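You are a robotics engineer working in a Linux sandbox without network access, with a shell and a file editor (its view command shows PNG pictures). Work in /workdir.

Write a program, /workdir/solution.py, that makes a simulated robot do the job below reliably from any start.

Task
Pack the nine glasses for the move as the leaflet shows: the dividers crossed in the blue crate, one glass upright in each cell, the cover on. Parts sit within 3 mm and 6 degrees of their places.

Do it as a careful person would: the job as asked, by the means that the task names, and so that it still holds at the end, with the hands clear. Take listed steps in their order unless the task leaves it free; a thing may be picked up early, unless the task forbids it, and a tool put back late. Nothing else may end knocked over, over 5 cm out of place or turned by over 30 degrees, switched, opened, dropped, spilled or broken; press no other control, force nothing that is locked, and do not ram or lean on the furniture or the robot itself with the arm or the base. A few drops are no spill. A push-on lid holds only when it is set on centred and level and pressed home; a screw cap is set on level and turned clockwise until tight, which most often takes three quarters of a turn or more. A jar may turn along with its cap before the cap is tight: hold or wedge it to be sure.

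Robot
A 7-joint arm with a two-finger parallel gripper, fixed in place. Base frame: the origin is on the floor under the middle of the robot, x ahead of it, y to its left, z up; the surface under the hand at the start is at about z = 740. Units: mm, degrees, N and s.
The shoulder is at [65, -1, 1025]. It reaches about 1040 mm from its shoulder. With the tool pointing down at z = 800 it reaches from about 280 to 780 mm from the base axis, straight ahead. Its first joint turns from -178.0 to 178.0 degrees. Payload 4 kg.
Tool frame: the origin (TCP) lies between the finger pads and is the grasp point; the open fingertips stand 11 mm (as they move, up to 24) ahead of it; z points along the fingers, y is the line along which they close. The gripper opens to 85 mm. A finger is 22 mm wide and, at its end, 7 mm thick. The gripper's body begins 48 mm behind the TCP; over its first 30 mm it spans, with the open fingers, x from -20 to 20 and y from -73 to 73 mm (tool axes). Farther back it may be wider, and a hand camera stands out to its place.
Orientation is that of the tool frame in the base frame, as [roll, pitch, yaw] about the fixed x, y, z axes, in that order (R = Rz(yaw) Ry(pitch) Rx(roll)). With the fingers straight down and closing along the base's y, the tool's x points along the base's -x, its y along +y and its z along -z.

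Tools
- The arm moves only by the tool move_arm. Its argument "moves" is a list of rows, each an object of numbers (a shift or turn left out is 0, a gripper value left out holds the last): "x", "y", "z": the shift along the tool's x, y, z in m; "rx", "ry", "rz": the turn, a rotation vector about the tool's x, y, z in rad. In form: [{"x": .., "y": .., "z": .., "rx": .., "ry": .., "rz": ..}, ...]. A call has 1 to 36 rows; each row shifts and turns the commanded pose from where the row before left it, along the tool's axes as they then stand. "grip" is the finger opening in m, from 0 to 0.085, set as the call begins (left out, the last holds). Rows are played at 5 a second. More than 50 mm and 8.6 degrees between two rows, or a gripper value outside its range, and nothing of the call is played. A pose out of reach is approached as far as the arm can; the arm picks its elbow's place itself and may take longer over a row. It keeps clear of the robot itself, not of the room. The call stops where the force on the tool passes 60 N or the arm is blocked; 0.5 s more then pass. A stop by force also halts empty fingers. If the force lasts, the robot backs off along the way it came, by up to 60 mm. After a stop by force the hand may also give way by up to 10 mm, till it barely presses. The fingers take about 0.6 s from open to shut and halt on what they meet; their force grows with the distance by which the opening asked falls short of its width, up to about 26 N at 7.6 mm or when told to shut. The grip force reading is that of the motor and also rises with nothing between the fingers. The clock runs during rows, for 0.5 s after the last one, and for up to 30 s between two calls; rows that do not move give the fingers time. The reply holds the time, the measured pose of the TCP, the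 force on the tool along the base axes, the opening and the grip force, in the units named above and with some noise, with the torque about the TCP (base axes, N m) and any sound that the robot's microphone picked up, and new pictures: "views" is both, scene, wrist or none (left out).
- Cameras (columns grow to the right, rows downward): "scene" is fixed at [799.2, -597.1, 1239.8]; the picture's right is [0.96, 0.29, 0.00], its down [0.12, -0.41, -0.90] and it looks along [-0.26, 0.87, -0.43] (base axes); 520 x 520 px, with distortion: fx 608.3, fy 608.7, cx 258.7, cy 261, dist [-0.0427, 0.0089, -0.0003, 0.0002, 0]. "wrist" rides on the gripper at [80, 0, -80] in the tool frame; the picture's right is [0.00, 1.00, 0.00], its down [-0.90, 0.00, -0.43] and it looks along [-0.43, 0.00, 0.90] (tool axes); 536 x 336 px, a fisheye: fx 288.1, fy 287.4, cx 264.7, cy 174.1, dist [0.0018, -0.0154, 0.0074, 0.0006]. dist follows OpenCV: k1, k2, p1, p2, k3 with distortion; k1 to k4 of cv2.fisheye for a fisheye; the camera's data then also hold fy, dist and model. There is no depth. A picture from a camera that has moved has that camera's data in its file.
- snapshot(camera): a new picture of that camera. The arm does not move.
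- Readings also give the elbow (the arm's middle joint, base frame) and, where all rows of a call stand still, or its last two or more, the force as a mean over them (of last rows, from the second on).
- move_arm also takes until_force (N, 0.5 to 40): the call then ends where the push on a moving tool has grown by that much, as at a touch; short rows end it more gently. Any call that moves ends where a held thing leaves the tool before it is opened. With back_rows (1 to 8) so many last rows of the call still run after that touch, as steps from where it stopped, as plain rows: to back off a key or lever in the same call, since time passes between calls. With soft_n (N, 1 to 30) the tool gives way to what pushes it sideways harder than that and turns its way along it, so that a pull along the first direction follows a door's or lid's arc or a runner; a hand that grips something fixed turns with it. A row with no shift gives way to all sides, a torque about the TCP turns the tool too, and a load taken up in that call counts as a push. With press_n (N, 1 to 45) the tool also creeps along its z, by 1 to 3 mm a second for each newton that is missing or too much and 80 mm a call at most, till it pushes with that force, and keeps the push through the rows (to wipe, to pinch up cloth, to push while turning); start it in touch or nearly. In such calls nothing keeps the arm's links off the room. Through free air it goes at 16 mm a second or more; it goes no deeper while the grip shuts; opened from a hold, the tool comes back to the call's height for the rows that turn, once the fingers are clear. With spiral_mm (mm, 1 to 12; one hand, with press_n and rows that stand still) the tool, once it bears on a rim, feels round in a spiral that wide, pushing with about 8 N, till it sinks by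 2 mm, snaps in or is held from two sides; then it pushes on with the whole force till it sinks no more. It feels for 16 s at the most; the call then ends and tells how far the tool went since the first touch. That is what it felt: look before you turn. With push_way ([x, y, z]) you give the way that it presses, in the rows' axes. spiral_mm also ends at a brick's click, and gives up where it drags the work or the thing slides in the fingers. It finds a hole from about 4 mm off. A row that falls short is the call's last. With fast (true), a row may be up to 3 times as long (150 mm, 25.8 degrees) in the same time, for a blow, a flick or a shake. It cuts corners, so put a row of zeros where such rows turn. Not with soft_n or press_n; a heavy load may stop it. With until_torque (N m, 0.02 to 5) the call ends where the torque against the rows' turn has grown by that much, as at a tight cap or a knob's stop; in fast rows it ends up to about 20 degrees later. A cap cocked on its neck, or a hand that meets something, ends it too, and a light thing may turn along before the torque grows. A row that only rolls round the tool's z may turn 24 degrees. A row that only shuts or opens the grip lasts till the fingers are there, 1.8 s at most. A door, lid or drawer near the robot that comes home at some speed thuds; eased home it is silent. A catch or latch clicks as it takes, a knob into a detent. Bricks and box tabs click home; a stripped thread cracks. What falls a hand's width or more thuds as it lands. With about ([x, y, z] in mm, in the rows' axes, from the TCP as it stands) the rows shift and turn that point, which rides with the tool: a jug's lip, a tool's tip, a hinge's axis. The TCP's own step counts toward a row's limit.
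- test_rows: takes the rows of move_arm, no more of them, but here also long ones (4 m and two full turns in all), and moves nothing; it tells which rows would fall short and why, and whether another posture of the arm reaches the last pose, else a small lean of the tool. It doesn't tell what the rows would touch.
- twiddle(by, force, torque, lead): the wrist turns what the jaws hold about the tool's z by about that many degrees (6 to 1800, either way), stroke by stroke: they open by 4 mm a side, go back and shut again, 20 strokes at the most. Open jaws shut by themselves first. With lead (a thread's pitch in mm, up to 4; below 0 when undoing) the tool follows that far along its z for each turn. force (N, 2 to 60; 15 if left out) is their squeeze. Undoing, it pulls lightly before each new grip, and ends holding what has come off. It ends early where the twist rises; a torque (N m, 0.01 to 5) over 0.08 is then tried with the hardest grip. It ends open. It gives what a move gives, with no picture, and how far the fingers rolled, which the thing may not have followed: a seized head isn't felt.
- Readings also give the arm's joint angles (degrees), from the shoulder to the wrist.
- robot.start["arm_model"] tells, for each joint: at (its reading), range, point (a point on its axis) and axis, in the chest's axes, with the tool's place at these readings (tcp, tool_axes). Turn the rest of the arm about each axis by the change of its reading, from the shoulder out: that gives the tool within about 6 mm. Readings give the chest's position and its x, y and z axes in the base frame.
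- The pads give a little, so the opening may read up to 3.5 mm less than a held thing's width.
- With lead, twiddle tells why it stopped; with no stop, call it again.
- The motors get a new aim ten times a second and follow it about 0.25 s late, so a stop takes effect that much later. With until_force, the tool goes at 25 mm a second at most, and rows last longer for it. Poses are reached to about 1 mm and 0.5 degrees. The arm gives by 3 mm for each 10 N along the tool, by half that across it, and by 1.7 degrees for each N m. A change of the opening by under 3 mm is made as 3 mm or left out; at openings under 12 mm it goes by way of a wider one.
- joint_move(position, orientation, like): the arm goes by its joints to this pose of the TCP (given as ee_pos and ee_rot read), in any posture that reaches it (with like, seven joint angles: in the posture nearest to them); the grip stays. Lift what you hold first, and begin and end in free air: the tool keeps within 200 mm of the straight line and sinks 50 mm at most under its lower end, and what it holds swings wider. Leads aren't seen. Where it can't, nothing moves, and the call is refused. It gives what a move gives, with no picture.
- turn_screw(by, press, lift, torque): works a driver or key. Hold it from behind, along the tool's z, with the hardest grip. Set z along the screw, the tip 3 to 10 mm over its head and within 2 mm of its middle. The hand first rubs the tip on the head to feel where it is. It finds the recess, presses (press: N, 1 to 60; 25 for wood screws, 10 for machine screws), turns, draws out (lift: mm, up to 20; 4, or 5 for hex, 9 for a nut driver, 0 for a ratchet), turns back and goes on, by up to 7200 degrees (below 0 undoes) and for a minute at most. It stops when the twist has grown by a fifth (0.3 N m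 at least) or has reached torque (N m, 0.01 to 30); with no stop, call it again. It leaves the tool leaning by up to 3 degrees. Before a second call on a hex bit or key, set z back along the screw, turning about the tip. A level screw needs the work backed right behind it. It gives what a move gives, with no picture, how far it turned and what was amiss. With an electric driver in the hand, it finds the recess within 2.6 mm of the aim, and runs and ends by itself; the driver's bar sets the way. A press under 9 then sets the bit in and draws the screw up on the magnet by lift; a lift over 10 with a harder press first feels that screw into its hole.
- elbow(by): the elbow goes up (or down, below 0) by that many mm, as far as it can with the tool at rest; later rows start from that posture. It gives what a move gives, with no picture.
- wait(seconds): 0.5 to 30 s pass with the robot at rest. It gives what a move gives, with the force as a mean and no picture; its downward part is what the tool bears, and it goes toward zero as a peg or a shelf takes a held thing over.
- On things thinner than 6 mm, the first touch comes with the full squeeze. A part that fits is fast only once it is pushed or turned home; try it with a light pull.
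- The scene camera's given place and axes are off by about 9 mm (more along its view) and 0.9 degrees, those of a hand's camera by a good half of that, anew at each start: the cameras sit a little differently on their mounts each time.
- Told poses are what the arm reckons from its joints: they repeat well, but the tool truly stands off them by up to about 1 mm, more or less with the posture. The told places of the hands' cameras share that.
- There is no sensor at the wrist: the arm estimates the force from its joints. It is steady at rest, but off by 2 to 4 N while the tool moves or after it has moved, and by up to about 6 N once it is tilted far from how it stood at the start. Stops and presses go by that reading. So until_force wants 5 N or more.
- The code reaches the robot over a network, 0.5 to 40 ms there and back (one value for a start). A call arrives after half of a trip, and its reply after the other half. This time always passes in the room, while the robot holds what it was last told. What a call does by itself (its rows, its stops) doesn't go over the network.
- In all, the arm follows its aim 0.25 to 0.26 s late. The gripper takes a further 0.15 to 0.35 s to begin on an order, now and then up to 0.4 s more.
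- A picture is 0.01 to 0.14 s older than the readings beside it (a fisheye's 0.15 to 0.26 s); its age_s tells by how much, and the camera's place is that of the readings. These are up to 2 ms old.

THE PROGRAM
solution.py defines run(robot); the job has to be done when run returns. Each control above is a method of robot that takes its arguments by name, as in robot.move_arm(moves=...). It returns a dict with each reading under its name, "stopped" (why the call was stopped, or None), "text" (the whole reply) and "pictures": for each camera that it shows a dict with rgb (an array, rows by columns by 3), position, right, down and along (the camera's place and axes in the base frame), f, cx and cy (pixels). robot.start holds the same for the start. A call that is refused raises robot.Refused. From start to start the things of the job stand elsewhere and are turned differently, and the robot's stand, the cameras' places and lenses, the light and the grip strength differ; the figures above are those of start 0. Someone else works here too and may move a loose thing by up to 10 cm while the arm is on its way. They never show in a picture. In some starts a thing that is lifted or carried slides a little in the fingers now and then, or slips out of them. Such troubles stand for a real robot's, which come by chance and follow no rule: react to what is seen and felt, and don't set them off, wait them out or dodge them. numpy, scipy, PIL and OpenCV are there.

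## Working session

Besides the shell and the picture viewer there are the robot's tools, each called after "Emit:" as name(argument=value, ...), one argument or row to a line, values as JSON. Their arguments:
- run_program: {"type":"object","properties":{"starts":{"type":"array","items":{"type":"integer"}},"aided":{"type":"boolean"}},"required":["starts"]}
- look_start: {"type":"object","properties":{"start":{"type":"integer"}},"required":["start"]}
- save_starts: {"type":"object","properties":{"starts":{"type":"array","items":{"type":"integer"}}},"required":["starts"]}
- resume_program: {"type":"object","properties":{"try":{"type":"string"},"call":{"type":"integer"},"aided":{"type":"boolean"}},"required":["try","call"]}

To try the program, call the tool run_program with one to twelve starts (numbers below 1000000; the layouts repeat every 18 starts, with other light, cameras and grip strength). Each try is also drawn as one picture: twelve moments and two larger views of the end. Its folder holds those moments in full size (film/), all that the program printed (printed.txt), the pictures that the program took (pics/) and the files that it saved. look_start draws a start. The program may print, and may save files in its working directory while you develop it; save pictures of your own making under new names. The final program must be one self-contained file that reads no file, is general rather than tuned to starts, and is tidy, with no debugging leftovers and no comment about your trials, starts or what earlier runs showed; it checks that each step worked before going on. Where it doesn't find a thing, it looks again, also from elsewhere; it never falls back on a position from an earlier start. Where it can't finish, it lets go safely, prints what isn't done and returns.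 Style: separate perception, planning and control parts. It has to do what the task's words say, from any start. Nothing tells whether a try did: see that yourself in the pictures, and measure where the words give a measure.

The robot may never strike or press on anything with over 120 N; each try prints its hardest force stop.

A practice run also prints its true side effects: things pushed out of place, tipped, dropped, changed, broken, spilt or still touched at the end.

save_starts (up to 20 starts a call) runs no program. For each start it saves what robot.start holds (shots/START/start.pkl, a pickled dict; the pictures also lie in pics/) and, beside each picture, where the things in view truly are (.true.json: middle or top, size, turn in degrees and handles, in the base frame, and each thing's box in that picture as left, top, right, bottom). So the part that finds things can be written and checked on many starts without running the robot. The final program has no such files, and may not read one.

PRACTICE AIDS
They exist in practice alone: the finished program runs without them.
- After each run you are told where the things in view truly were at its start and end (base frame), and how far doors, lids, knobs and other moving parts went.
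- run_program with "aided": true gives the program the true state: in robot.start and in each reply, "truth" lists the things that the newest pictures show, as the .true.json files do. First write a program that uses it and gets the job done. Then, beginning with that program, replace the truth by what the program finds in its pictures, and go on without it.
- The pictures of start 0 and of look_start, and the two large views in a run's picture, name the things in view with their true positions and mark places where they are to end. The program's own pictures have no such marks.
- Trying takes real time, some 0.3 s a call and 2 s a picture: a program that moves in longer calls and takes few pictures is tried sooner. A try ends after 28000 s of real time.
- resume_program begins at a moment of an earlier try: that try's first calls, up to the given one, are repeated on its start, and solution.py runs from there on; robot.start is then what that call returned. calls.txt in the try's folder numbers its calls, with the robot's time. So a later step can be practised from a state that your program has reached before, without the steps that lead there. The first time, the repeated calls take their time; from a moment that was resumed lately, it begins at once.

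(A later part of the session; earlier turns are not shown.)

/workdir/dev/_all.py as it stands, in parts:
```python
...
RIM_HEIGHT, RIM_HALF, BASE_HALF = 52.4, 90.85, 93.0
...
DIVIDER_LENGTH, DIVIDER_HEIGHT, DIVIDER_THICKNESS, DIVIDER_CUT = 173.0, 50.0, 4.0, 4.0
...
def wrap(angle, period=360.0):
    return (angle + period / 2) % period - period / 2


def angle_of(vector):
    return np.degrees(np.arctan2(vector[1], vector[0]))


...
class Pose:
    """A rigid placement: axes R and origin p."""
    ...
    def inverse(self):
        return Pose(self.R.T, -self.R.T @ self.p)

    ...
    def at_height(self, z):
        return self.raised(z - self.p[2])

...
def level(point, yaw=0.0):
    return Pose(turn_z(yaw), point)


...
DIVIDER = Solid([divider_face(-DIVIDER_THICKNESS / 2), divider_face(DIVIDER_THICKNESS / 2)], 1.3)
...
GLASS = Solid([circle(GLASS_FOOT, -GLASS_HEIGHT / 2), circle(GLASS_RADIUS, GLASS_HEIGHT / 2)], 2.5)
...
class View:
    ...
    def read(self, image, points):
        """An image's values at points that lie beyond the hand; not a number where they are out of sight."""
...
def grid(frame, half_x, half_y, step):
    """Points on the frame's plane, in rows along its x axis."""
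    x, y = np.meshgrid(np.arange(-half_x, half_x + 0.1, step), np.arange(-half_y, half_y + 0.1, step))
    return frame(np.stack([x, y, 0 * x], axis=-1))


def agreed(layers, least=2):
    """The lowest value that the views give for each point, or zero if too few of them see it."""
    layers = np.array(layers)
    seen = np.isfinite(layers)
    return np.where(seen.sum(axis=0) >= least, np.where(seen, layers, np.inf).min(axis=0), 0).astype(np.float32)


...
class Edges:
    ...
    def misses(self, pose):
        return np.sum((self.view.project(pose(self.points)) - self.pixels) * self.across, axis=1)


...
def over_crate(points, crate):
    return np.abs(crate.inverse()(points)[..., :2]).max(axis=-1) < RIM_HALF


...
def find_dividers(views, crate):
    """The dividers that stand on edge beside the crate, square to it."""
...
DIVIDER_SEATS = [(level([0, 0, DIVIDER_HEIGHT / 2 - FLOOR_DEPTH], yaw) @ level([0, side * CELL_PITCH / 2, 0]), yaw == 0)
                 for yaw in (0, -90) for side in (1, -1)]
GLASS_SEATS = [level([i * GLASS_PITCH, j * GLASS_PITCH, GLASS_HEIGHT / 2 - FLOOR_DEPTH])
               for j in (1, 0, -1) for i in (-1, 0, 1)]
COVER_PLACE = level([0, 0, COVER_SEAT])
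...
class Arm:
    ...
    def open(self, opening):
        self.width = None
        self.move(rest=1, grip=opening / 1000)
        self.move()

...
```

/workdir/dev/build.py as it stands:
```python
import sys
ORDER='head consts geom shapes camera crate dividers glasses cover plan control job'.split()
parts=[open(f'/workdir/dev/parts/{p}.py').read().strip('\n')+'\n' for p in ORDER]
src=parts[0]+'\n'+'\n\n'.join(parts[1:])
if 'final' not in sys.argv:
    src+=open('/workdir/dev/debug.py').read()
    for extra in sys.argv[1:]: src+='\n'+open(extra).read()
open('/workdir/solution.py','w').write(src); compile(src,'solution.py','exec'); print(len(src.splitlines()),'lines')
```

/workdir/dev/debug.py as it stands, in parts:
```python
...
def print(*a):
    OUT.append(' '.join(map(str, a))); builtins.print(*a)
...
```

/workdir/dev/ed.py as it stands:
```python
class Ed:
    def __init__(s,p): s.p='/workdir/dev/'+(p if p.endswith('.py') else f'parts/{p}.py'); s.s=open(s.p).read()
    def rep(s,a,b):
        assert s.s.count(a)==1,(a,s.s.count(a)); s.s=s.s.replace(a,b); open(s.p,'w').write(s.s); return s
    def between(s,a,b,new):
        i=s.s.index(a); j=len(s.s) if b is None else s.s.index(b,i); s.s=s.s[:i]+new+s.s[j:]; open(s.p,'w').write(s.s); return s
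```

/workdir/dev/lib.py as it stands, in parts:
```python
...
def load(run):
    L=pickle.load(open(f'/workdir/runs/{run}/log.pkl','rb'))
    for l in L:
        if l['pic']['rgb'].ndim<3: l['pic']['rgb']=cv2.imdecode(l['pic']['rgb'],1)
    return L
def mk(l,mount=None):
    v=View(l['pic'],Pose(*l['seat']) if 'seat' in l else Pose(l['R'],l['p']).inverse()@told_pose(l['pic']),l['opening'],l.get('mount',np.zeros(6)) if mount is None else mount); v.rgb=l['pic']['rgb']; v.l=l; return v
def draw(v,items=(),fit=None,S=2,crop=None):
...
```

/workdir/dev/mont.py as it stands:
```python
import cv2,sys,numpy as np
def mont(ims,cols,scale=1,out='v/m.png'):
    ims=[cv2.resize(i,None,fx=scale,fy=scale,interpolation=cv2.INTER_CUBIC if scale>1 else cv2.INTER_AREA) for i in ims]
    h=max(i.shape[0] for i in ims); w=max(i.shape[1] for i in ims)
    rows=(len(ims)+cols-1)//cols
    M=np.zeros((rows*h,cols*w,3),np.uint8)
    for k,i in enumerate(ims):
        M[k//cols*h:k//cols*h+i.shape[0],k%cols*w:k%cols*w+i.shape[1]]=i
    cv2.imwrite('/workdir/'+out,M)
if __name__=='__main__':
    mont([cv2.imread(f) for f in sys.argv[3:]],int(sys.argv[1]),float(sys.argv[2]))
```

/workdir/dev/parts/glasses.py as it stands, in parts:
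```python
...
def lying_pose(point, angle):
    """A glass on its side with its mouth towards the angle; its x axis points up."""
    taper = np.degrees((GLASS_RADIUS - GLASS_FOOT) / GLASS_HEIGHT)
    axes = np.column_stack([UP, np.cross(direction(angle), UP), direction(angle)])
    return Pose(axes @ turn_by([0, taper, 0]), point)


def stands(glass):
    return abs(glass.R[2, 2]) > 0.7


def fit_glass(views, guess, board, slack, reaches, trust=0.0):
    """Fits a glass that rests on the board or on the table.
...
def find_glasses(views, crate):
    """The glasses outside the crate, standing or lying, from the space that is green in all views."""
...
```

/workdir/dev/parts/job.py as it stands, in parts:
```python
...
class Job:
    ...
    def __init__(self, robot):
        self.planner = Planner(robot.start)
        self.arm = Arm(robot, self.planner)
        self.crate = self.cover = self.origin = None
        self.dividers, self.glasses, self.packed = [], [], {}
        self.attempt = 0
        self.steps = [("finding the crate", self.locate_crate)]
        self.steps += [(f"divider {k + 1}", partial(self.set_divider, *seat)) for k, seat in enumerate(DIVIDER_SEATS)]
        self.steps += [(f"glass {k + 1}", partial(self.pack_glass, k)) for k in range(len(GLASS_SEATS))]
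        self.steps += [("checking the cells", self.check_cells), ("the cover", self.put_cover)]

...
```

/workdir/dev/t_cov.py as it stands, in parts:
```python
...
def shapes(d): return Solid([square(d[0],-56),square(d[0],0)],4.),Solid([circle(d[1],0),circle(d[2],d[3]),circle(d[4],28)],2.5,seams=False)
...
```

```bash
cd /workdir/dev; grep -n "^glass\|glasses [0-9]" ../runs/009_start9/out.txt; sed -n '/#81 /,/#91 /p' ../runs/009_start9/out.txt | cut -c1-150; python - <<'EOF'
from lib import *
L=load('009_start9'); vs=[mk(l) for l in L[82:90]]; C=Pose(*L[89]['crate'])
gs=find_glasses(vs,C); print([(C.inverse()(g.p),stands(g)) for g in gs])
T=[t for t in L[89]['truth'] if 'juice' in t['name'] and t['tilt']>45][0]
for g in (gs[0],lying_pose(T['centre'],102),lying_pose(T['centre'],282)):
    f=fit_glass(vs,g,C.p[2]-RIM_HEIGHT,8,(6,3,2)); print(f.match,C.inverse()(f.pose.p),[(round(float(np.sum(np.exp(-.5*e.misses(f.pose)**2)))),e.expected) for e in f.edges])
mont([draw(v,[(GLASS,g) for g in gs],S=1) for v in vs[2:]],3,1)
EOF
```

```text
20:    glasses 9 [(-316, -138, 'up'), (-336, 53, 'up'), (-336, -31, 'up'), (-102, -157, 'up'), (-212, -21, 'up'), (-252, 53, 'up'), (-218, -129, 'up'), (-49, 140, 'up'), (-482, -108, 136)]
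188:glass 9: the part is not between the fingers
198:    glasses 1 [(-465, -107, 'up')]
202:glass 9: the glass has moved
212:    glasses 1 [(-480, -108, 136)]
219:glass 9: the part is not between the fingers
229:    glasses 1 [(-481, -107, 136)]
236:glass 9: the part is not between the fingers
246:    glasses 1 [(-465, -106, 'up')]
250:glass 9: the glass has moved
260:    glasses 1 [(-481, -107, 136)]
267:glass 9: the part is not between the fingers
277:    glasses 1 [(-482, -107, 136)]
284:glass 9: the part is not between the fingers
294:    glasses 1 [(-481, -107, 136)]
301:glass 9: the part is not between the fingers
311:    glasses 1 [(-482, -107, 136)]
    #81 call 320 pack_glass/advance_glass/bring_over/take_glass/take 
      fit 0.17 [the part is not betwee] in crate [-480.8 -107.2  -40.8] up [57.3 -0. ] - truth [-0.4 -0.2 -0.6] tilt 89
glass 9: the part is not between the fingers
    #82 call 324 pack_glass/check_crate/look_down/look/go JOINTS [-28.8, 19.8, -46.3, 112.6, 2.9, 32.2, 29.6] model [25.9 35.3 56.3]
    #83 call 326 pack_glass/look_down/look/go 
    #84 call 328 pack_glass/look_down/look/go 
    #85 call 330 pack_glass/look_down/look/go 
    #86 call 332 pack_glass/look_down/look/go 
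    #87 call 334 pack_glass/look_down/look/go 
    #88 call 336 pack_glass/look_down/look/go JOINTS [42.8, 28.6, -45.8, 92.2, 44.6, 53.5, -59.6] model [16.5 43.9 38. ]
    #89 call 338 pack_glass/look_down/look/go 
    crate [543.9 170.  804.2] -45.0 mount [  2.4   0.4 -14.8  -0.7  -0.1   0.6] cover [384.1  27.5   4.1] dividers []
    glasses 1 [(-465, -107, 'up')]
    call 339 SLOW 8.2 rows 14
    #90 call 340 pack_glass/advance_glass/insert_glass/close_in/go JOINTS [44.1, 42.3, -56.2, 103.4, 41.4, 57.8, -34.7] model [ 0.2 46.4  3. ]
      fit 0.10 [the glass has moved] in crate [-465.7 -104.5  -25.6] up [0. 0.] - truth [12.7 -7.5 14.6] tilt 89
glass 9: the glass has moved
    #91 call 343 pack_glass/check_crate/look_down/look/go JOINTS [-46.8, 33.3, -72.5, 111.2, 32.7, 37.8, 6.2] model [28.8 37.1 62.9]
[(array([-464.94, -107.4 ,  -25.65]), np.True_)]
0.5034833821008303 [-464.9  -107.42  -25.65] [(16, 17), (0, 0), (0, 0), (42, 45), (0, 0), (50, 110), (18, 52), (11, 48)]
0.24836893834605175 [-482.15 -106.13  -40.86] [(7, 14), (0, 0), (0, 0), (9, 43), (0, 0), (29, 110), (14, 53), (20, 100)]
0.24836891425210528 [-482.15 -106.13  -40.86] [(7, 14), (0, 0), (0, 0), (9, 43), (0, 0), (29, 110), (14, 53), (20, 100)]
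```

View /workdir/v/m.png

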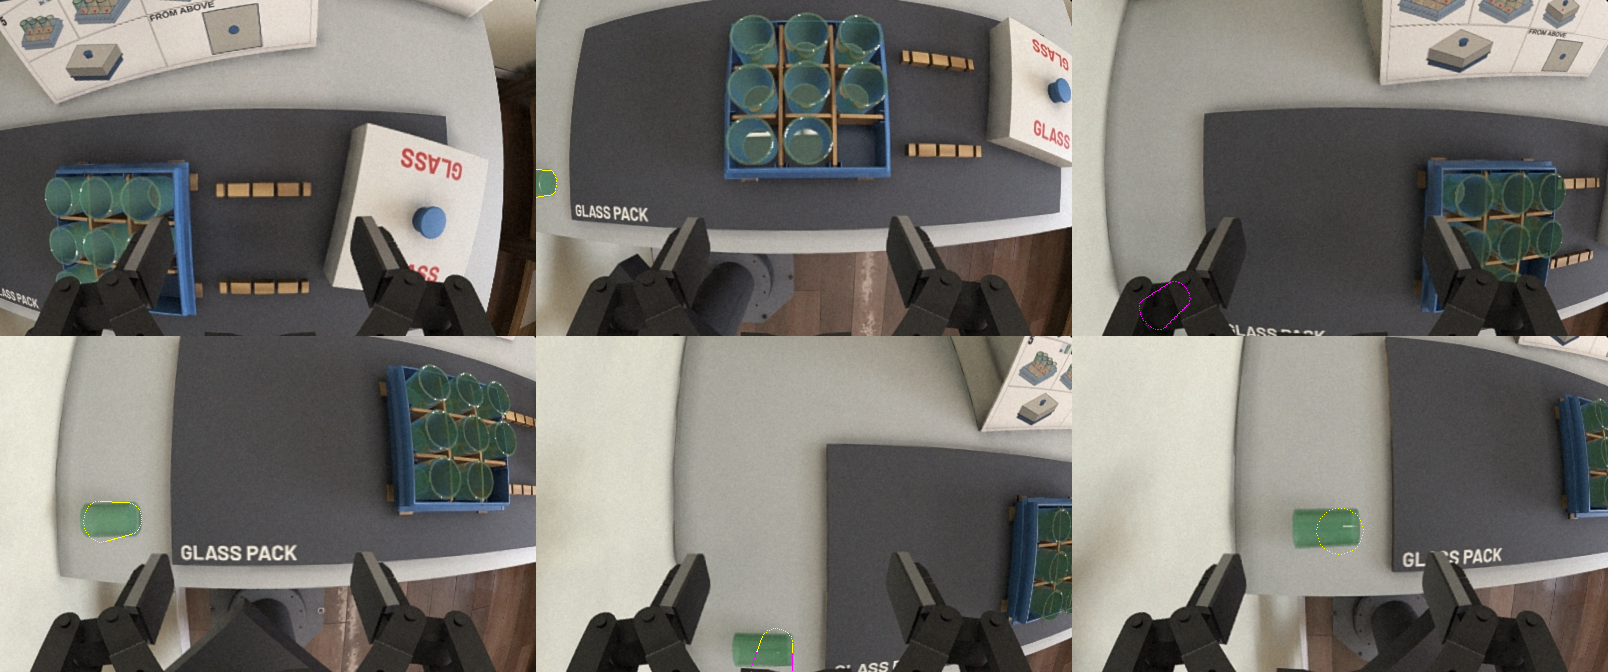

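```bash
cd /workdir/dev; python - <<'EOF'
from ed import Ed
Ed('glasses').between('''    found = []
    for _ in range(30):''','def fit_rim','''    fits = []
    while scores.max() > 0.7 and len(fits) < 40:
        kind, row, column = np.unravel_index(scores.argmax(), scores.shape)
        point, angle = points[row, column], shapes[kind][2]
        fit = fit_glass(views, level(point) if angle is None else lying_pose(point, angle), board, 8, (6, 3, 2))
        fits.append(fit)
        if fit.match > 0.7:
            scores[:, np.linalg.norm((points - fit.pose.p)[..., :2], axis=-1) < 42] = 0
        near = np.linalg.norm(points - point, axis=-1) < 12
        scores[slice(1) if angle is None else slice(1, None), near] = 0
    found = []
    for fit in sorted(fits, key=lambda fit: -fit.match):
        if fit.match > 0.5 and all(np.linalg.norm(fit.pose.p - other.p) > 42 for other in found):
            found.append(fit.pose)
    return found


''')
EOF
cat > t_survey.py <<'EOF'
from lib import *
import time,lib
for r in sorted(glob.glob('/workdir/runs/0[0-9][0-9]_*/log.pkl')):
    r=r.split('/')[-2]
    if r<sys.argv[1] or (len(sys.argv)>2 and r>sys.argv[2]): continue
    L=load(r); k=[i for i,l in enumerate(L) if 'set_divider' in l['tag']][0]
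    S=[([8,9,1]+list(range(10,17)),k)]+[(list(range(i,i+8)),i+7) for i,l in enumerate(L) if 'pack_glass/check_crate' in l['tag']]
    for idx,c in S:
        C=Pose(*L[c]['crate']); vs=[mk(L[i],L[c]['mount']) for i in idx]; T={}
        for i in idx:
            for t in L[i]['truth']:
                if 'juice' in t['name'] and not over_crate(np.array(t['centre']),C): T[tuple(np.round(np.array(t['centre'])/1))]=t
        TT=[]
        for t in T.values():
            if all(np.linalg.norm(np.subtract(t['centre'],u['centre']))>20 for u in TT): TT.append(t)
        t0=time.process_time(); gs=find_glasses(vs,C); dt=time.process_time()-t0
        err=[min([np.linalg.norm(g.p-t['centre'])+100*(stands(g)!=(t['tilt']<45)) for g in gs],default=999) for t in TT]
        ms=[round(fit_glass(vs,g,C.p[2]-RIM_HEIGHT,8,(6,3,2)).match,2) for g in gs]
        print(r,idx[0],len(gs),len(TT),'maxerr',round(max(err,default=0),1),'BAD' if len(gs)!=len(TT) or max(err,default=0)>5 else '','min match',min(ms,default=0),f't {dt:.1f}',[int(angle_of(g.R[:,2])) for g in gs if not stands(g)],flush=True)
EOF
timeout 570 python t_survey.py 008
```

```text
008_start1 8 9 9 maxerr 1.4  min match 0.78 t 5.1 [139]
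008_start12 8 9 9 maxerr 1.5  min match 0.66 t 6.8 [130]
008_start14 8 9 9 maxerr 2.1  min match 0.7 t 5.7 [128]
008_start2 8 9 9 maxerr 2.0  min match 0.67 t 12.1 [132, 126, 132]
008_start2 38 8 8 maxerr 2.1  min match 0.63 t 7.1 [132, -51, 133]
008_start2 73 3 3 maxerr 2.2  min match 0.72 t 4.6 [132, -51, 132]
008_start2 86 3 3 maxerr 2.0  min match 0.84 t 3.5 [132, 132, -45]
008_start2 97 3 3 maxerr 2.0  min match 0.84 t 3.2 [132, 132, -43]
008_start4 8 9 9 maxerr 1.8  min match 0.74 t 5.1 [137]
008_start7 8 9 9 maxerr 1.2  min match 0.72 t 5.9 [140]
009_start10 8 9 9 maxerr 1.6  min match 0.76 t 7.0 []
009_start3 8 9 9 maxerr 1.1  min match 0.68 t 10.4 []
009_start5 8 9 9 maxerr 1.2  min match 0.73 t 5.4 []
009_start5 84 2 2 maxerr 0.9  min match 0.81 t 3.1 []
009_start6 8 9 9 maxerr 1.8  min match 0.75 t 5.3 [132]
009_start6 45 8 8 maxerr 1.9  min match 0.74 t 3.9 [132]
009_start6 90 1 1 maxerr 0.7  min match 0.93 t 2.7 [131]
009_start8 8 9 9 maxerr 1.9  min match 0.75 t 5.1 [135]
009_start8 38 9 9 maxerr 2.0  min match 0.76 t 5.0 [135]
009_start8 91 1 1 maxerr 2.2  min match 0.86 t 1.9 [135]
009_start8 101 1 1 maxerr 2.2  min match 0.92 t 2.1 [135]
009_start8 111 1 1 maxerr 2.0  min match 0.91 t 1.8 [135]
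009_start8 121 1 1 maxerr 2.1  min match 0.9 t 1.9 [135]
009_start8 131 1 1 maxerr 2.1  min match 0.93 t 1.8 [135]
009_start8 141 1 1 maxerr 2.1  min match 0.92 t 1.8 [135]
009_start8 151 1 1 maxerr 2.0  min match 0.91 t 1.8 [135]
009_start8 161 1 1 maxerr 1.9  min match 0.92 t 1.7 [135]
009_start8 171 1 1 maxerr 2.1  min match 0.9 t 1.9 [135]
009_start9 8 9 9 maxerr 1.3  min match 0.71 t 4.1 [136]
009_start9 82 1 1 maxerr 1.3  min match 0.94 t 2.1 [136]
009_start9 91 1 1 maxerr 1.1  min match 0.94 t 2.1 [136]
009_start9 101 1 1 maxerr 1.1  min match 0.95 t 2.1 [136]
009_start9 111 1 1 maxerr 1.1  min match 0.95 t 2.1 [136]
009_start9 120 1 1 maxerr 1.1  min match 0.95 t 2.0 [136]
009_start9 130 1 1 maxerr 1.2  min match 0.95 t 2.1 [136]
009_start9 140 1 1 maxerr 1.1  min match 0.94 t 2.1 [136]
009_start9 150 1 1 maxerr 1.3  min match 0.94 t 2.1 [136]
```

```bash
cd /workdir/dev; python - <<'EOF'
from lib import *
L=load('009_start5'); k=17
C=Pose(*L[k]['crate']); vs=[mk(L[i],L[k]['mount']) for i in (8,9,1)]
ds=sorted(find_dividers(vs,C),key=lambda d:C.inverse()(d.p)[0]); print([C.inverse()(d.p) for d in ds])
top=C.p[2]-RIM_HEIGHT+DIVIDER_HEIGHT
points=grid(level(C([190,0,0]),C.yaw+90).at_height(top),200,110,0.75)
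ls=[v.read(v.brown,points) for v in vs]
b=agreed(ls)
im=cv2.cvtColor(np.clip(b*2.5,0,255).astype(np.uint8),cv2.COLOR_GRAY2BGR); im=cv2.resize(im,(536,336))
mont([draw(v,[(DIVIDER,d) for d in ds],S=1) for v in vs]+[im],2,1.3)
EOF
```

```text
[array([143. ,  37. , -27.4]), array([174. ,   1. , -27.4]), array([204. ,   0. , -27.4]), array([234. ,   0. , -27.4])]
```

View /workdir/v/m.png

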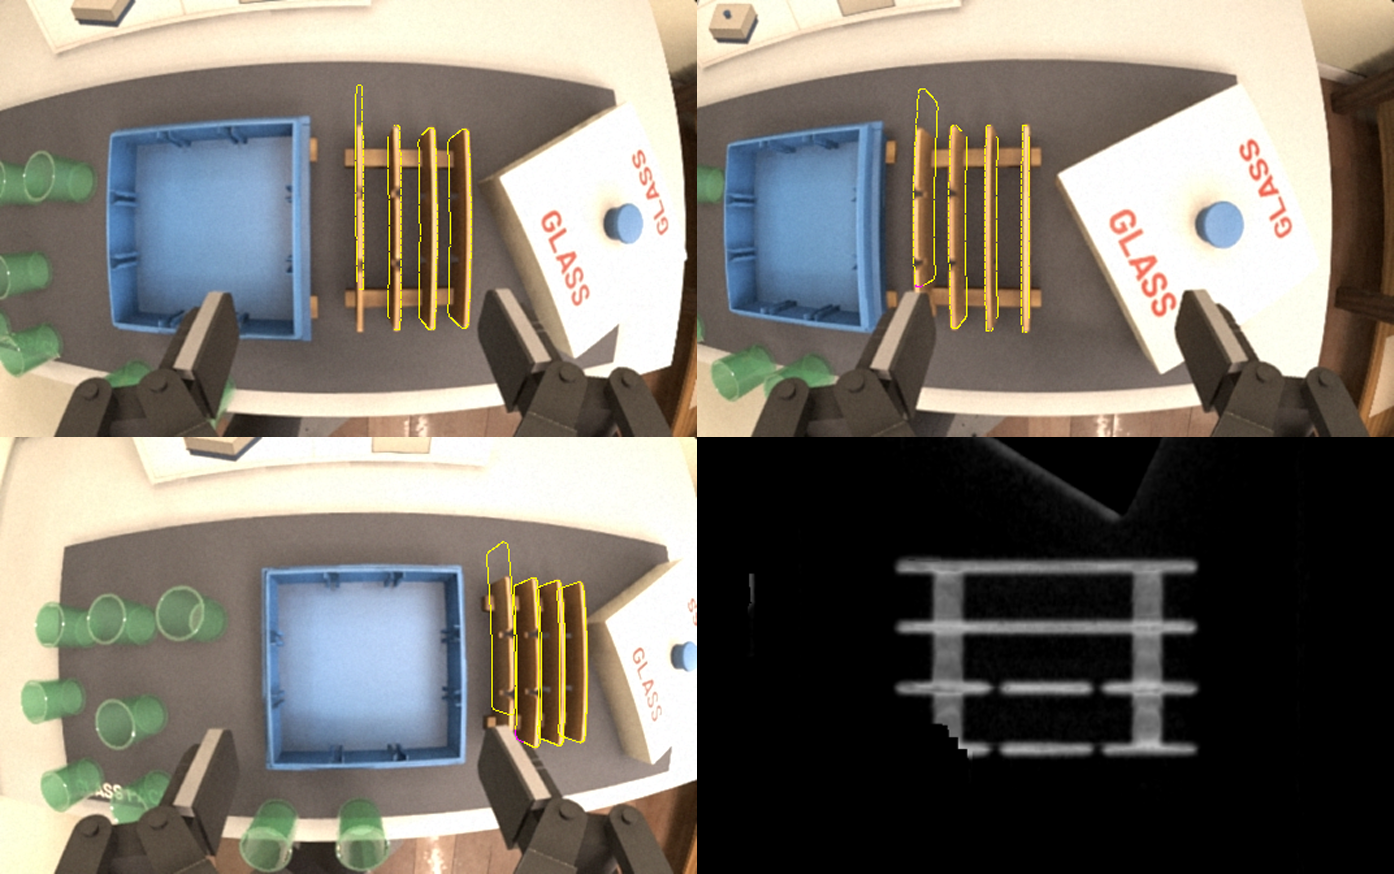

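```bash
cd /workdir/dev; python - <<'EOF'
from ed import Ed
Ed('consts').rep('RACK_SPOTS = [(130, 0), (250, 0)]','RACK_SPOTS = [(130, -45), (250, -45)]')
Ed('job').rep('RACK_SPOTS + [(190, -60)]','RACK_SPOTS + [(190, 0)]')
EOF
python build.py
```

```text
1416 lines
```

Emit:
run_program(
  starts=[11,13,15,16,17,26,20,18],
  aided=true,
)

```text
start 11: the program ran to its end; ended at 658 s after 443 calls; force stops 0; side effects: none; picture: runs/010_start11/film.png
truly, at the start (base frame, mm): card divider middle [681.0, 175.0, 777.0], turned 45.0 degrees; card divider middle [703.0, 153.0, 777.0], turned 45.0 degrees; card divider middle [725.0, 131.0, 777.0], turned 45.0 degrees; card divider middle [747.0, 109.0, 777.0], turned 45.0 degrees; juice glass middle [250.0, 409.0, 791.0], turned 51.0 degrees; juice glass middle [326.0, 508.0, 791.0], turned 122.0 degrees; juice glass middle [380.0, 550.0, 791.0], turned -45.0 degrees; juice glass middle [321.0, 372.0, 791.0], turned -45.0 degrees; juice glass middle [380.0, 431.0, 791.0], turned -45.0 degrees; juice glass middle [440.0, 491.0, 791.0], turned -45.0 degrees; juice glass middle [164.0, 528.0, 764.0], turned -128.0 degrees; juice glass middle [516.0, 105.0, 791.0], turned 116.0 degrees; juice glass middle [295.0, 586.0, 779.0], turned 145.0 degrees; crate cover middle [837.0, -42.0, 794.0], turned -144.0 degrees; glass crate middle [580.0, 276.0, 779.0], turned -45.0 degrees; black work board middle [605.0, 251.0, 754.0], turned -45.0 degrees
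truly, at the end (base frame, mm): crate cover middle [580.0, 275.0, 828.0], turned -135.0 degrees; glass crate middle [580.0, 276.0, 779.0], turned -45.0 degrees; black work board middle [605.0, 251.0, 754.0], turned -45.0 degrees; leaflet middle [813.0, 460.0, 873.0], turned -45.0 degrees
The crate is packed.
time 658.5 j7 122.2 pics 99

start 13: the program ran to its end; ended at 626 s after 423 calls; force stops 0; side effects: none; picture: runs/010_start13/film.png
truly, at the start (base frame, mm): card divider middle [610.0, 245.0, 777.0], turned 45.0 degrees; card divider middle [632.0, 224.0, 777.0], turned 45.0 degrees; card divider middle [654.0, 202.0, 777.0], turned 45.0 degrees; card divider middle [676.0, 180.0, 777.0], turned 45.0 degrees; juice glass middle [155.0, 546.0, 791.0], turned -89.0 degrees; juice glass middle [251.0, 390.0, 791.0], turned -118.0 degrees; juice glass middle [290.0, 674.0, 791.0], turned -50.0 degrees; juice glass middle [216.0, 474.0, 791.0], turned -116.0 degrees; juice glass middle [310.0, 502.0, 791.0], turned -45.0 degrees; juice glass middle [369.0, 562.0, 791.0], turned -45.0 degrees; juice glass middle [431.0, 216.0, 791.0], turned -101.0 degrees; juice glass middle [369.0, 443.0, 791.0], turned -45.0 degrees; juice glass middle [428.0, 502.0, 791.0], turned -45.0 degrees; crate cover middle [778.0, 31.0, 794.0], turned -62.0 degrees; glass crate middle [509.0, 347.0, 779.0], turned -45.0 degrees; black work board middle [534.0, 322.0, 754.0], turned -45.0 degrees
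truly, at the end (base frame, mm): crate cover middle [509.0, 347.0, 828.0], turned -45.0 degrees; glass crate middle [509.0, 347.0, 779.0], turned -45.0 degrees; black work board middle [534.0, 322.0, 754.0], turned -45.0 degrees; leaflet middle [764.0, 526.0, 873.0], turned -44.0 degrees
The crate is packed.
time 626.2 j7 131.1 pics 94

start 15: the program ran to its end; ended at 609 s after 400 calls; force stops 0; side effects: none; picture: runs/010_start15/film.png
truly, at the start (base frame, mm): card divider middle [575.0, 139.0, 777.0], turned 45.0 degrees; card divider middle [597.0, 117.0, 777.0], turned 45.0 degrees; card divider middle [619.0, 96.0, 777.0], turned 45.0 degrees; card divider middle [641.0, 74.0, 777.0], turned 45.0 degrees; juice glass middle [134.0, 397.0, 791.0], turned -15.0 degrees; juice glass middle [215.0, 455.0, 791.0], turned -45.0 degrees; juice glass middle [274.0, 515.0, 791.0], turned -45.0 degrees; juice glass middle [197.0, 299.0, 791.0], turned 93.0 degrees; juice glass middle [274.0, 396.0, 791.0], turned -45.0 degrees; juice glass middle [334.0, 455.0, 791.0], turned -45.0 degrees; juice glass middle [421.0, 67.0, 791.0], turned -39.0 degrees; juice glass middle [300.0, 315.0, 791.0], turned 53.0 degrees; juice glass middle [393.0, 396.0, 791.0], turned -45.0 degrees; crate cover middle [759.0, -10.0, 794.0], turned 128.0 degrees; glass crate middle [474.0, 241.0, 779.0], turned -45.0 degrees
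truly, at the end (base frame, mm): crate cover middle [475.0, 240.0, 828.0], turned 135.0 degrees; glass crate middle [474.0, 241.0, 779.0], turned -45.0 degrees; black work board middle [498.0, 216.0, 754.0], turned -45.0 degrees; leaflet middle [733.0, 438.0, 873.0], turned -41.0 degrees
glass 1: another glass has come near
The crate is packed.
time 609.3 j7 139.7 pics 97

start 16: the program ran to its end; ended at 684 s after 451 calls; force stops 0; side effects: none; picture: runs/010_start16/film.png
truly, at the start (base frame, mm): card divider middle [575.0, 139.0, 777.0], turned 45.0 degrees; card divider middle [597.0, 117.0, 777.0], turned 45.0 degrees; card divider middle [619.0, 96.0, 777.0], turned 45.0 degrees; card divider middle [641.0, 74.0, 777.0], turned 45.0 degrees; juice glass middle [132.0, 443.0, 791.0], turned -126.0 degrees; juice glass middle [229.0, 479.0, 791.0], turned -59.0 degrees; juice glass middle [212.0, 359.0, 791.0], turned -157.0 degrees; juice glass middle [274.0, 396.0, 791.0], turned -45.0 degrees; juice glass middle [334.0, 455.0, 791.0], turned -45.0 degrees; juice glass middle [241.0, 243.0, 791.0], turned -111.0 degrees; juice glass middle [414.0, 63.0, 791.0], turned 111.0 degrees; juice glass middle [393.0, 396.0, 791.0], turned -45.0 degrees; crate cover middle [798.0, -32.0, 794.0], turned -79.0 degrees; black work board middle [498.0, 216.0, 754.0], turned -45.0 degrees; glass crate middle [474.0, 241.0, 779.0], turned -45.0 degrees
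truly, at the end (base frame, mm): crate cover middle [474.0, 241.0, 828.0], turned -45.0 degrees; glass crate middle [474.0, 241.0, 779.0], turned -45.0 degrees; black work board middle [498.0, 216.0, 754.0], turned -45.0 degrees; leaflet middle [719.0, 484.0, 873.0], turned -43.0 degrees
glass 5: the part slipped out of the fingers
glass 7: the part slipped out of the fingers
The crate is packed.
time 684.0 j7 131.5 pics 115

start 17: the program ran to its end; ended at 606 s after 411 calls; force stops 0; side effects: none; picture: runs/010_start17/film.png
truly, at the start (base frame, mm): card divider middle [504.0, 210.0, 777.0], turned 45.0 degrees; card divider middle [526.0, 188.0, 777.0], turned 45.0 degrees; card divider middle [548.0, 166.0, 777.0], turned 45.0 degrees; card divider middle [570.0, 144.0, 777.0], turned 45.0 degrees; juice glass middle [85.0, 467.0, 791.0], turned -45.0 degrees; juice glass middle [119.0, 566.0, 791.0], turned -53.0 degrees; juice glass middle [161.0, 627.0, 791.0], turned -113.0 degrees; juice glass middle [119.0, 390.0, 791.0], turned -22.0 degrees; juice glass middle [204.0, 467.0, 791.0], turned -45.0 degrees; juice glass middle [263.0, 526.0, 791.0], turned -45.0 degrees; juice glass middle [204.0, 348.0, 791.0], turned -45.0 degrees; juice glass middle [263.0, 407.0, 791.0], turned -45.0 degrees; juice glass middle [313.0, 180.0, 791.0], turned -82.0 degrees; crate cover middle [680.0, -33.0, 794.0], turned -171.0 degrees; glass crate middle [403.0, 311.0, 779.0], turned -45.0 degrees; black work board middle [428.0, 286.0, 754.0], turned -45.0 degrees
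truly, at the end (base frame, mm): crate cover middle [403.0, 311.0, 828.0], turned -135.0 degrees; glass crate middle [403.0, 311.0, 779.0], turned -45.0 degrees; black work board middle [428.0, 286.0, 754.0], turned -45.0 degrees; leaflet middle [643.0, 500.0, 873.0], turned -47.0 degrees
The crate is packed.
time 605.5 j7 122.5 pics 93

start 26: the program ran to its end; ended at 694 s after 476 calls; force stops 0; side effects: none; picture: runs/010_start26/film.png
truly, at the start (base frame, mm): card divider middle [610.0, 104.0, 777.0], turned 45.0 degrees; card divider middle [632.0, 82.0, 777.0], turned 45.0 degrees; card divider middle [654.0, 60.0, 777.0], turned 45.0 degrees; card divider middle [676.0, 38.0, 777.0], turned 45.0 degrees; juice glass middle [127.0, 371.0, 791.0], turned 126.0 degrees; juice glass middle [250.0, 420.0, 791.0], turned -45.0 degrees; juice glass middle [315.0, 563.0, 791.0], turned 35.0 degrees; juice glass middle [239.0, 283.0, 791.0], turned -117.0 degrees; juice glass middle [317.0, 372.0, 791.0], turned 56.0 degrees; juice glass middle [369.0, 420.0, 791.0], turned -45.0 degrees; juice glass middle [192.0, 564.0, 764.0], turned 45.0 degrees; juice glass middle [391.0, 301.0, 791.0], turned 43.0 degrees; juice glass middle [436.0, 42.0, 791.0], turned 3.0 degrees; crate cover middle [762.0, -145.0, 794.0], turned -9.0 degrees; glass crate middle [509.0, 205.0, 779.0], turned -45.0 degrees; black work board middle [534.0, 180.0, 754.0], turned -45.0 degrees
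truly, at the end (base frame, mm): crate cover middle [509.0, 205.0, 828.0], turned 45.0 degrees; glass crate middle [509.0, 206.0, 779.0], turned -45.0 degrees; black work board middle [534.0, 180.0, 754.0], turned -45.0 degrees; leaflet middle [760.0, 406.0, 873.0], turned -42.0 degrees
glass 1: the glass has moved
The crate is packed.
time 694.4 j7 120.7 pics 110

start 20: the program ran to its end; ended at 833 s after 546 calls; force stops 0; side effects: none; picture: runs/010_start20/film.png
truly, at the start (base frame, mm): card divider middle [610.0, 104.0, 777.0], turned 45.0 degrees; card divider middle [632.0, 82.0, 777.0], turned 45.0 degrees; card divider middle [654.0, 60.0, 777.0], turned 45.0 degrees; card divider middle [676.0, 38.0, 777.0], turned 45.0 degrees; juice glass middle [191.0, 361.0, 791.0], turned -45.0 degrees; juice glass middle [243.0, 405.0, 791.0], turned -32.0 degrees; juice glass middle [254.0, 613.0, 764.0], turned -137.0 degrees; juice glass middle [248.0, 288.0, 791.0], turned 132.0 degrees; juice glass middle [310.0, 361.0, 791.0], turned -45.0 degrees; juice glass middle [369.0, 420.0, 791.0], turned -45.0 degrees; juice glass middle [217.0, 574.0, 764.0], turned 37.0 degrees; juice glass middle [122.0, 491.0, 764.0], turned 40.0 degrees; juice glass middle [428.0, 361.0, 791.0], turned -45.0 degrees; crate cover middle [718.0, -117.0, 794.0], turned -147.0 degrees; glass crate middle [509.0, 205.0, 779.0], turned -45.0 degrees; black work board middle [534.0, 180.0, 754.0], turned -45.0 degrees
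truly, at the end (base frame, mm): crate cover middle [510.0, 206.0, 828.0], turned -135.0 degrees; glass crate middle [509.0, 205.0, 779.0], turned -45.0 degrees; black work board middle [534.0, 180.0, 754.0], turned -45.0 degrees; leaflet middle [737.0, 463.0, 873.0], turned -50.0 degrees
divider 2: the part slipped out of the fingers
glass 7: the glass has moved
The crate is packed.
time 832.5 j7 137.1 pics 125

start 18: the program ran to its end; ended at 623 s after 401 calls; force stops 0; side effects: none; picture: runs/010_start18/film.png
truly, at the start (base frame, mm): card divider middle [610.0, 175.0, 777.0], turned 45.0 degrees; card divider middle [632.0, 153.0, 777.0], turned 45.0 degrees; card divider middle [654.0, 131.0, 777.0], turned 45.0 degrees; card divider middle [676.0, 109.0, 777.0], turned 45.0 degrees; juice glass middle [135.0, 449.0, 791.0], turned 47.0 degrees; juice glass middle [238.0, 516.0, 791.0], turned -9.0 degrees; juice glass middle [310.0, 550.0, 791.0], turned -45.0 degrees; juice glass middle [224.0, 387.0, 791.0], turned -91.0 degrees; juice glass middle [298.0, 427.0, 791.0], turned 50.0 degrees; juice glass middle [369.0, 491.0, 791.0], turned -45.0 degrees; juice glass middle [288.0, 262.0, 791.0], turned 9.0 degrees; juice glass middle [369.0, 372.0, 791.0], turned -45.0 degrees; juice glass middle [403.0, 185.0, 791.0], turned 45.0 degrees; crate cover middle [793.0, 27.0, 794.0], turned -24.0 degrees
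truly, at the end (base frame, mm): crate cover middle [509.0, 277.0, 828.0], turned 45.0 degrees; glass crate middle [509.0, 276.0, 779.0], turned -45.0 degrees; black work board middle [534.0, 251.0, 754.0], turned -45.0 degrees; leaflet middle [777.0, 483.0, 873.0], turned -41.0 degrees
glass 6: another glass has come near
glass 6: another glass has come near
The crate is packed.
time 623.4 j7 134.4 pics 105
```

```bash
cd /workdir/dev; cat > score.py <<'EOF'
from lib import *
for f in sorted(glob.glob(f'/workdir/runs/{sys.argv[1]}_*/log.pkl')):
    r=f.split('/')[-2]; L=pickle.load(open(f,'rb'))
    def last(name,n):
        for l in L[::-1]:
            T=[t for t in l['truth'] or [] if name in t['name']]
            if len(T)>=n: return T
        return []
    K=last('glass crate',1)[0]; D=last('divider',4); G=last('juice',9); V=last('cover',1)
    C=level(K['centre'],K['yaw']); C=level(K['centre'],-45+wrap(K['yaw']+45,90)); inv=C.inverse()
    off=lambda ts,seats:[min(np.linalg.norm((inv(t['centre'])-s.p)[:2]) for s in seats) for t in ts]
    print(r,'div',np.round(off(D,[s for s,_ in DIVIDER_SEATS]),1),{t['centre'][2] for t in D},'glass',np.round(sorted(off(G,GLASS_SEATS))[-3:],1),{(t['centre'][2],t['tilt']) for t in G},
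          'cover',np.round(off(V,[COVER_PLACE]),1),[(t['centre'][2],wrap(t['yaw']-K['yaw'],90),t['tilt']) for t in V],
          'shifts',sum('shift_glass' in l['tag'] and 'go' in l['tag'] for l in L),sum('shift_cover' in l['tag'] for l in L))
EOF
python score.py '0[01][089]'; cd ..; for f in runs/010_*/out.txt; do echo == $f; grep -B4 "^glass\|^checking\|^div\|^the" $f | cut -c1-190; done; grep -h "SHORT" runs/010_*/out.txt | cut -c1-300
```

```text
008_start1 div [0.9 1.1 1.4 1.1] {782.0} glass [1.9 2.  2.4] {(796.0, 0)} cover [2.2] [(828.0, 0.0, 0)] shifts 0 0
008_start12 div [0.9 0.2 0.9 1.4] {782.0} glass [1.3 1.5 2.1] {(796.0, 0)} cover [0.] [(828.0, 0.0, 0)] shifts 0 0
008_start14 div [0.2 1.1 1.1 1.1] {782.0} glass [1.1 1.1 2.4] {(796.0, 0)} cover [2.] [(828.0, 0.0, 0)] shifts 0 0
008_start2 div [0.2 0.2 0.2 0.2] {782.0} glass [1.3 1.4 2.1] {(796.0, 0)} cover [1.] [(828.0, 0.0, 0)] shifts 0 0
008_start4 div [0.2 0.2 1.1 0.2] {782.0} glass [1.1 1.5 1.9] {(796.0, 0)} cover [1.] [(828.0, 0.0, 0)] shifts 0 0
008_start7 div [0.2 0.2 0.2 0.2] {782.0} glass [1.  1.4 3.2] {(796.0, 0)} cover [0.] [(828.0, 0.0, 0)] shifts 0 0
009_start10 div [0.2 0.2 0.2 0.9] {782.0} glass [1.1 1.4 1.4] {(796.0, 0)} cover [1.] [(828.0, 0.0, 0)] shifts 0 0
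009_start3 div [0.2 1.1 1.1 0.2] {782.0} glass [1.5 1.5 2.4] {(796.0, 0)} cover [1.] [(828.0, 0.0, 0)] shifts 4 0
009_start5 div [1.1 0.2 1.1 0.9] {782.0} glass [1.5 1.5 1.5] {(796.0, 0)} cover [0.] [(828.0, 0.0, 0)] shifts 2 0
009_start6 div [0.2 1.1 1.4 1.1] {782.0} glass [1.5 2.  2.3] {(796.0, 0)} cover [1.] [(828.0, 0.0, 0)] shifts 5 0
009_start8 div [0.2 1.1 1.4 1.4] {782.0} glass [  2.    2.1 419.7] {(796.0, 0), (764.0, 90)} cover [431.9] [(794.0, 36.0, 0)] shifts 1 0
009_start9 div [0.2 0.2 0.9 0.2] {782.0} glass [1.4 1.4 1.5] {(796.0, 0)} cover [0.] [(828.0, 0.0, 0)] shifts 2 0
010_start11 div [0.2 0.2 1.1 0.2] {782.0} glass [1.3 1.4 1.5] {(796.0, 0)} cover [1.] [(828.0, 0.0, 0)] shifts 3 1
010_start13 div [0.2 0.2 1.1 0.2] {782.0} glass [1.4 1.5 2.1] {(796.0, 0)} cover [0.] [(828.0, 0.0, 0)] shifts 5 0
010_start15 div [0.9 1.1 2.1 0.9] {782.0} glass [1.1 1.5 2.2] {(796.0, 0)} cover [1.4] [(828.0, 0.0, 0)] shifts 0 1
010_start16 div [1.2 1.6 0.9 0.9] {782.0} glass [2.  2.1 2.2] {(796.0, 0)} cover [0.] [(828.0, 0.0, 0)] shifts 1 0
010_start17 div [0.2 0.2 0.9 0.2] {782.0} glass [1.3 1.4 1.5] {(796.0, 0)} cover [0.] [(828.0, 0.0, 0)] shifts 4 0
010_start18 div [0.2 1.1 1.1 0.9] {782.0} glass [1.3 2.3 2.3] {(796.0, 0)} cover [1.] [(828.0, 0.0, 0)] shifts 1 0
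010_start20 div [0.2 0.2 1.1 0.9] {782.0} glass [1.5 1.5 1.5] {(796.0, 0)} cover [1.4] [(828.0, 0.0, 0)] shifts 2 0
010_start26 div [0.9 1.6 1.1 0.9] {782.0} glass [1.4 1.5 2.3] {(796.0, 0)} cover [1.] [(828.0, 0.0, 0)] shifts 3 0
== runs/010_start11/out.txt
== runs/010_start13/out.txt
== runs/010_start15/out.txt
    #32 call 131 set_divider/divider_in/look/go 
      top 0.75 [0.  0.1 0.4] 0.3
    #33 call 133 pack_glass/advance_glass/insert_glass/close_in/go 
      fit 0.86 [the glass has moved] in crate [-167.5   54.3  -13.6] up [0. 0.] - truth [-0.   1.4 -0.6] tilt 0
glass 1: another glass has come near
== runs/010_start16/out.txt
    call 218 SLOW 1.9 rows 1
    #55 call 220 pack_glass/advance_glass/insert_glass/hold_glass 
      fit 0.56 [the glass is not betwe] in crate [-250.8   55.6  -13.6] up [0. 0.] - truth [-1.5  1.  -0.6] tilt 0
    call 221 t=329.2 pack_glass/advance_glass/insert_glass/carry p=[333.0, 456.5, 923.7] F=[-1.0, 2.0, -2.3] op=27.5 stop=stopped in row 5: the held thing left the tool; the commande 
glass 5: the part slipped out of the fingers
--
    call 305 SLOW 1.9 rows 1
    #79 call 307 pack_glass/advance_glass/insert_glass/hold_glass JOINTS [53.8, 44.2, -28.4, 90.2, 25.2, 51.8, -23.2] model [ 0.1 48.4  3.1]
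      fit 0.57 [the glass is not betwe] in crate [-343.1   -1.5  -13.6] up [0. 0.] - truth [-1.6  0.6 -0.6] tilt 1
    call 308 t=453.9 pack_glass/advance_glass/insert_glass/carry p=[227.4, 480.8, 924.0] F=[-0.7, 0.9, -1.7] op=34.9 stop=stopped in row 5: the held thing left the tool; the commande 
glass 7: the part slipped out of the fingers
== runs/010_start17/out.txt
== runs/010_start18/out.txt
      fit 0.87 [no glass stands in the] in crate [ 0.4  0.3 -8.6] up [0. 0.] - truth [-0.2 -0.   0.4] tilt 0
      CELL 4 views 1 seen [ 0.5 -0.1] 0.5 true [0. 0.] 0.0
    #58 call 230 pack_glass/advance_glass/insert_glass/close_in/go 
      fit 0.88 [the glass has moved] in crate [-280.4 -121.   -13.6] up [0. 0.] - truth [-0.2  0.   0.4] tilt 0
glass 6: another glass has come near
--
    glasses 3 [(-335, 54, 'up'), (-280, -122, 'up'), (-361, -21, 'up')]
    call 248 SLOW 8.1 rows 12
    #67 call 249 pack_glass/advance_glass/insert_glass/close_in/go 
      fit 0.87 [the glass has moved] in crate [-280.8 -121.2  -13.6] up [0. 0.] - truth [ 0.1 -0.   0.4] tilt 0
glass 6: another glass has come near
== runs/010_start20/out.txt
    #21 call 58 set_divider/go 
      fit 0.81 [the divider has moved] in crate [174.2   0.4 -27.4] up [0. 0.] - truth [ 0.8 -0.1  0.1] tilt 0
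    call 60 t=108.3 set_divider/surround p=[641.1, 90.9, 794.3] F=[-0.6, 0.3, -1.8] op=18.4 stop=None 
    call 63 t=111.8 set_divider/carry p=[641.3, 90.4, 887.9] F=[1.6, -0.5, -1.7] op=0.0 stop=stopped in row 5: the held thing left the tool; the commande 
divider 2: the part slipped out of the fingers
--
    call 288 SLOW 1.8 rows 1
    call 292 t=440.8 pack_glass/advance_glass/bring_over/lower p=[326.3, 387.7, 785.6] F=[-0.1, -0.3, -0.8] op=77.6 stop=stopped in row 7: the force on the tool changed by as much a 
    #73 call 299 pack_glass/advance_glass/stand_up/close_in/go JOINTS [-2.5, 60.3, -41.8, 94.3, -12.8, 51.2, 117.4] model [ 48.5  66.7 146.6]
      fit 0.29 [the glass has moved] in crate [-259.9   -8.7  -40.8] up [57.3  0.1] - truth [  3.8   4.3 -12.3] tilt 89
glass 7: the glass has moved
== runs/010_start26/out.txt
    #32 call 132 set_divider/divider_in/look/go 
      top 0.92 [0.  0.4 0.5] 0.4
    #33 call 134 pack_glass/advance_glass/insert_glass/close_in/go 
      fit 0.00 [the glass has moved] in crate [-150.6  -15.9  -13.6] up [0. 0.] - truth [-44.1 -88.5  -0.3] tilt 0
glass 1: the glass has moved
```

```bash
cd /workdir/dev; grep "glasses [0-9]" ../runs/010_start18/out.txt ../runs/010_start15/out.txt; python - <<'EOF'
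from lib import *
L=load('010_start18')
for i in (53,57,58,66,67): print(i,[(Pose(*L[i]['crate']).inverse()(t['centre']).round().tolist(),t['tilt']) for t in L[i]['truth'] if 'juice' in t['name'] and not over_crate(np.array(t['centre']),Pose(*L[i]['crate']))])
vs=[mk(l) for l in L[59:67]]; C=Pose(*L[66]['crate']); gs=find_glasses(vs,C)
L2=load('010_start15')
mont([draw(mk(L[58]),S=1),draw(mk(L2[33]),S=1)]+[draw(v,[(GLASS,g) for g in gs],S=1) for v in [vs[0]]+vs[2:]],3,1)
EOF
```

```text
../runs/010_start18/out.txt:    glasses 8 [(-147, -165, 'up'), (-11, -139, 'up'), (-251, 53, 'up'), (-335, 54, 'up'), (-167, -31, 'up'), (-360, -21, 'up'), (-280, -122, 'up'), (-256, -41, 'up')]
../runs/010_start18/out.txt:    glasses 3 [(-335, 54, 'up'), (-280, -122, 'up'), (-361, -21, 'up')]
../runs/010_start18/out.txt:    glasses 4 [(-334, 53, 'up'), (-279, -122, 'up'), (-360, -21, 'up'), (-385, -141, 'up')]
../runs/010_start15/out.txt:    glasses 8 [(-352, -128, 'up'), (86, -159, 'up'), (-238, -153, 'up'), (-176, -69, 'up'), (-336, 54, 'up'), (-336, -30, 'up'), (-253, 54, 'up'), (-168, 54, 'up')]
../runs/010_start15/out.txt:    glasses 9 [(84, -160, 'up'), (-238, -154, 'up'), (-353, -129, 'up'), (-176, -70, 'up'), (-337, 54, 'up'), (-337, -31, 'up'), (-169, 53, 'up'), (-253, -31, 'up'), (-253, 53, 'up')]
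53 [([-387.0, -139.0, -14.0], 0), ([-361.0, -19.0, -14.0], 0), ([-334.0, 56.0, -14.0], 0), ([-280.0, -121.0, -14.0], 0), ([-256.0, -40.0, -14.0], 0)]
57 [([-387.0, -139.0, -14.0], 0), ([-361.0, -19.0, -14.0], 0), ([-334.0, 55.0, -14.0], 0), ([-280.0, -121.0, -14.0], 0)]
58 [([-387.0, -139.0, -14.0], 0), ([-361.0, -19.0, -14.0], 0), ([-334.0, 56.0, -14.0], 0), ([-280.0, -121.0, -14.0], 0)]
66 [([-388.0, -140.0, -14.0], 0), ([-361.0, -20.0, -14.0], 0), ([-334.0, 55.0, -14.0], 0), ([-281.0, -121.0, -14.0], 0)]
67 [([-388.0, -140.0, -14.0], 0), ([-361.0, -20.0, -14.0], 0), ([-334.0, 55.0, -14.0], 0), ([-281.0, -121.0, -14.0], 0)]
```

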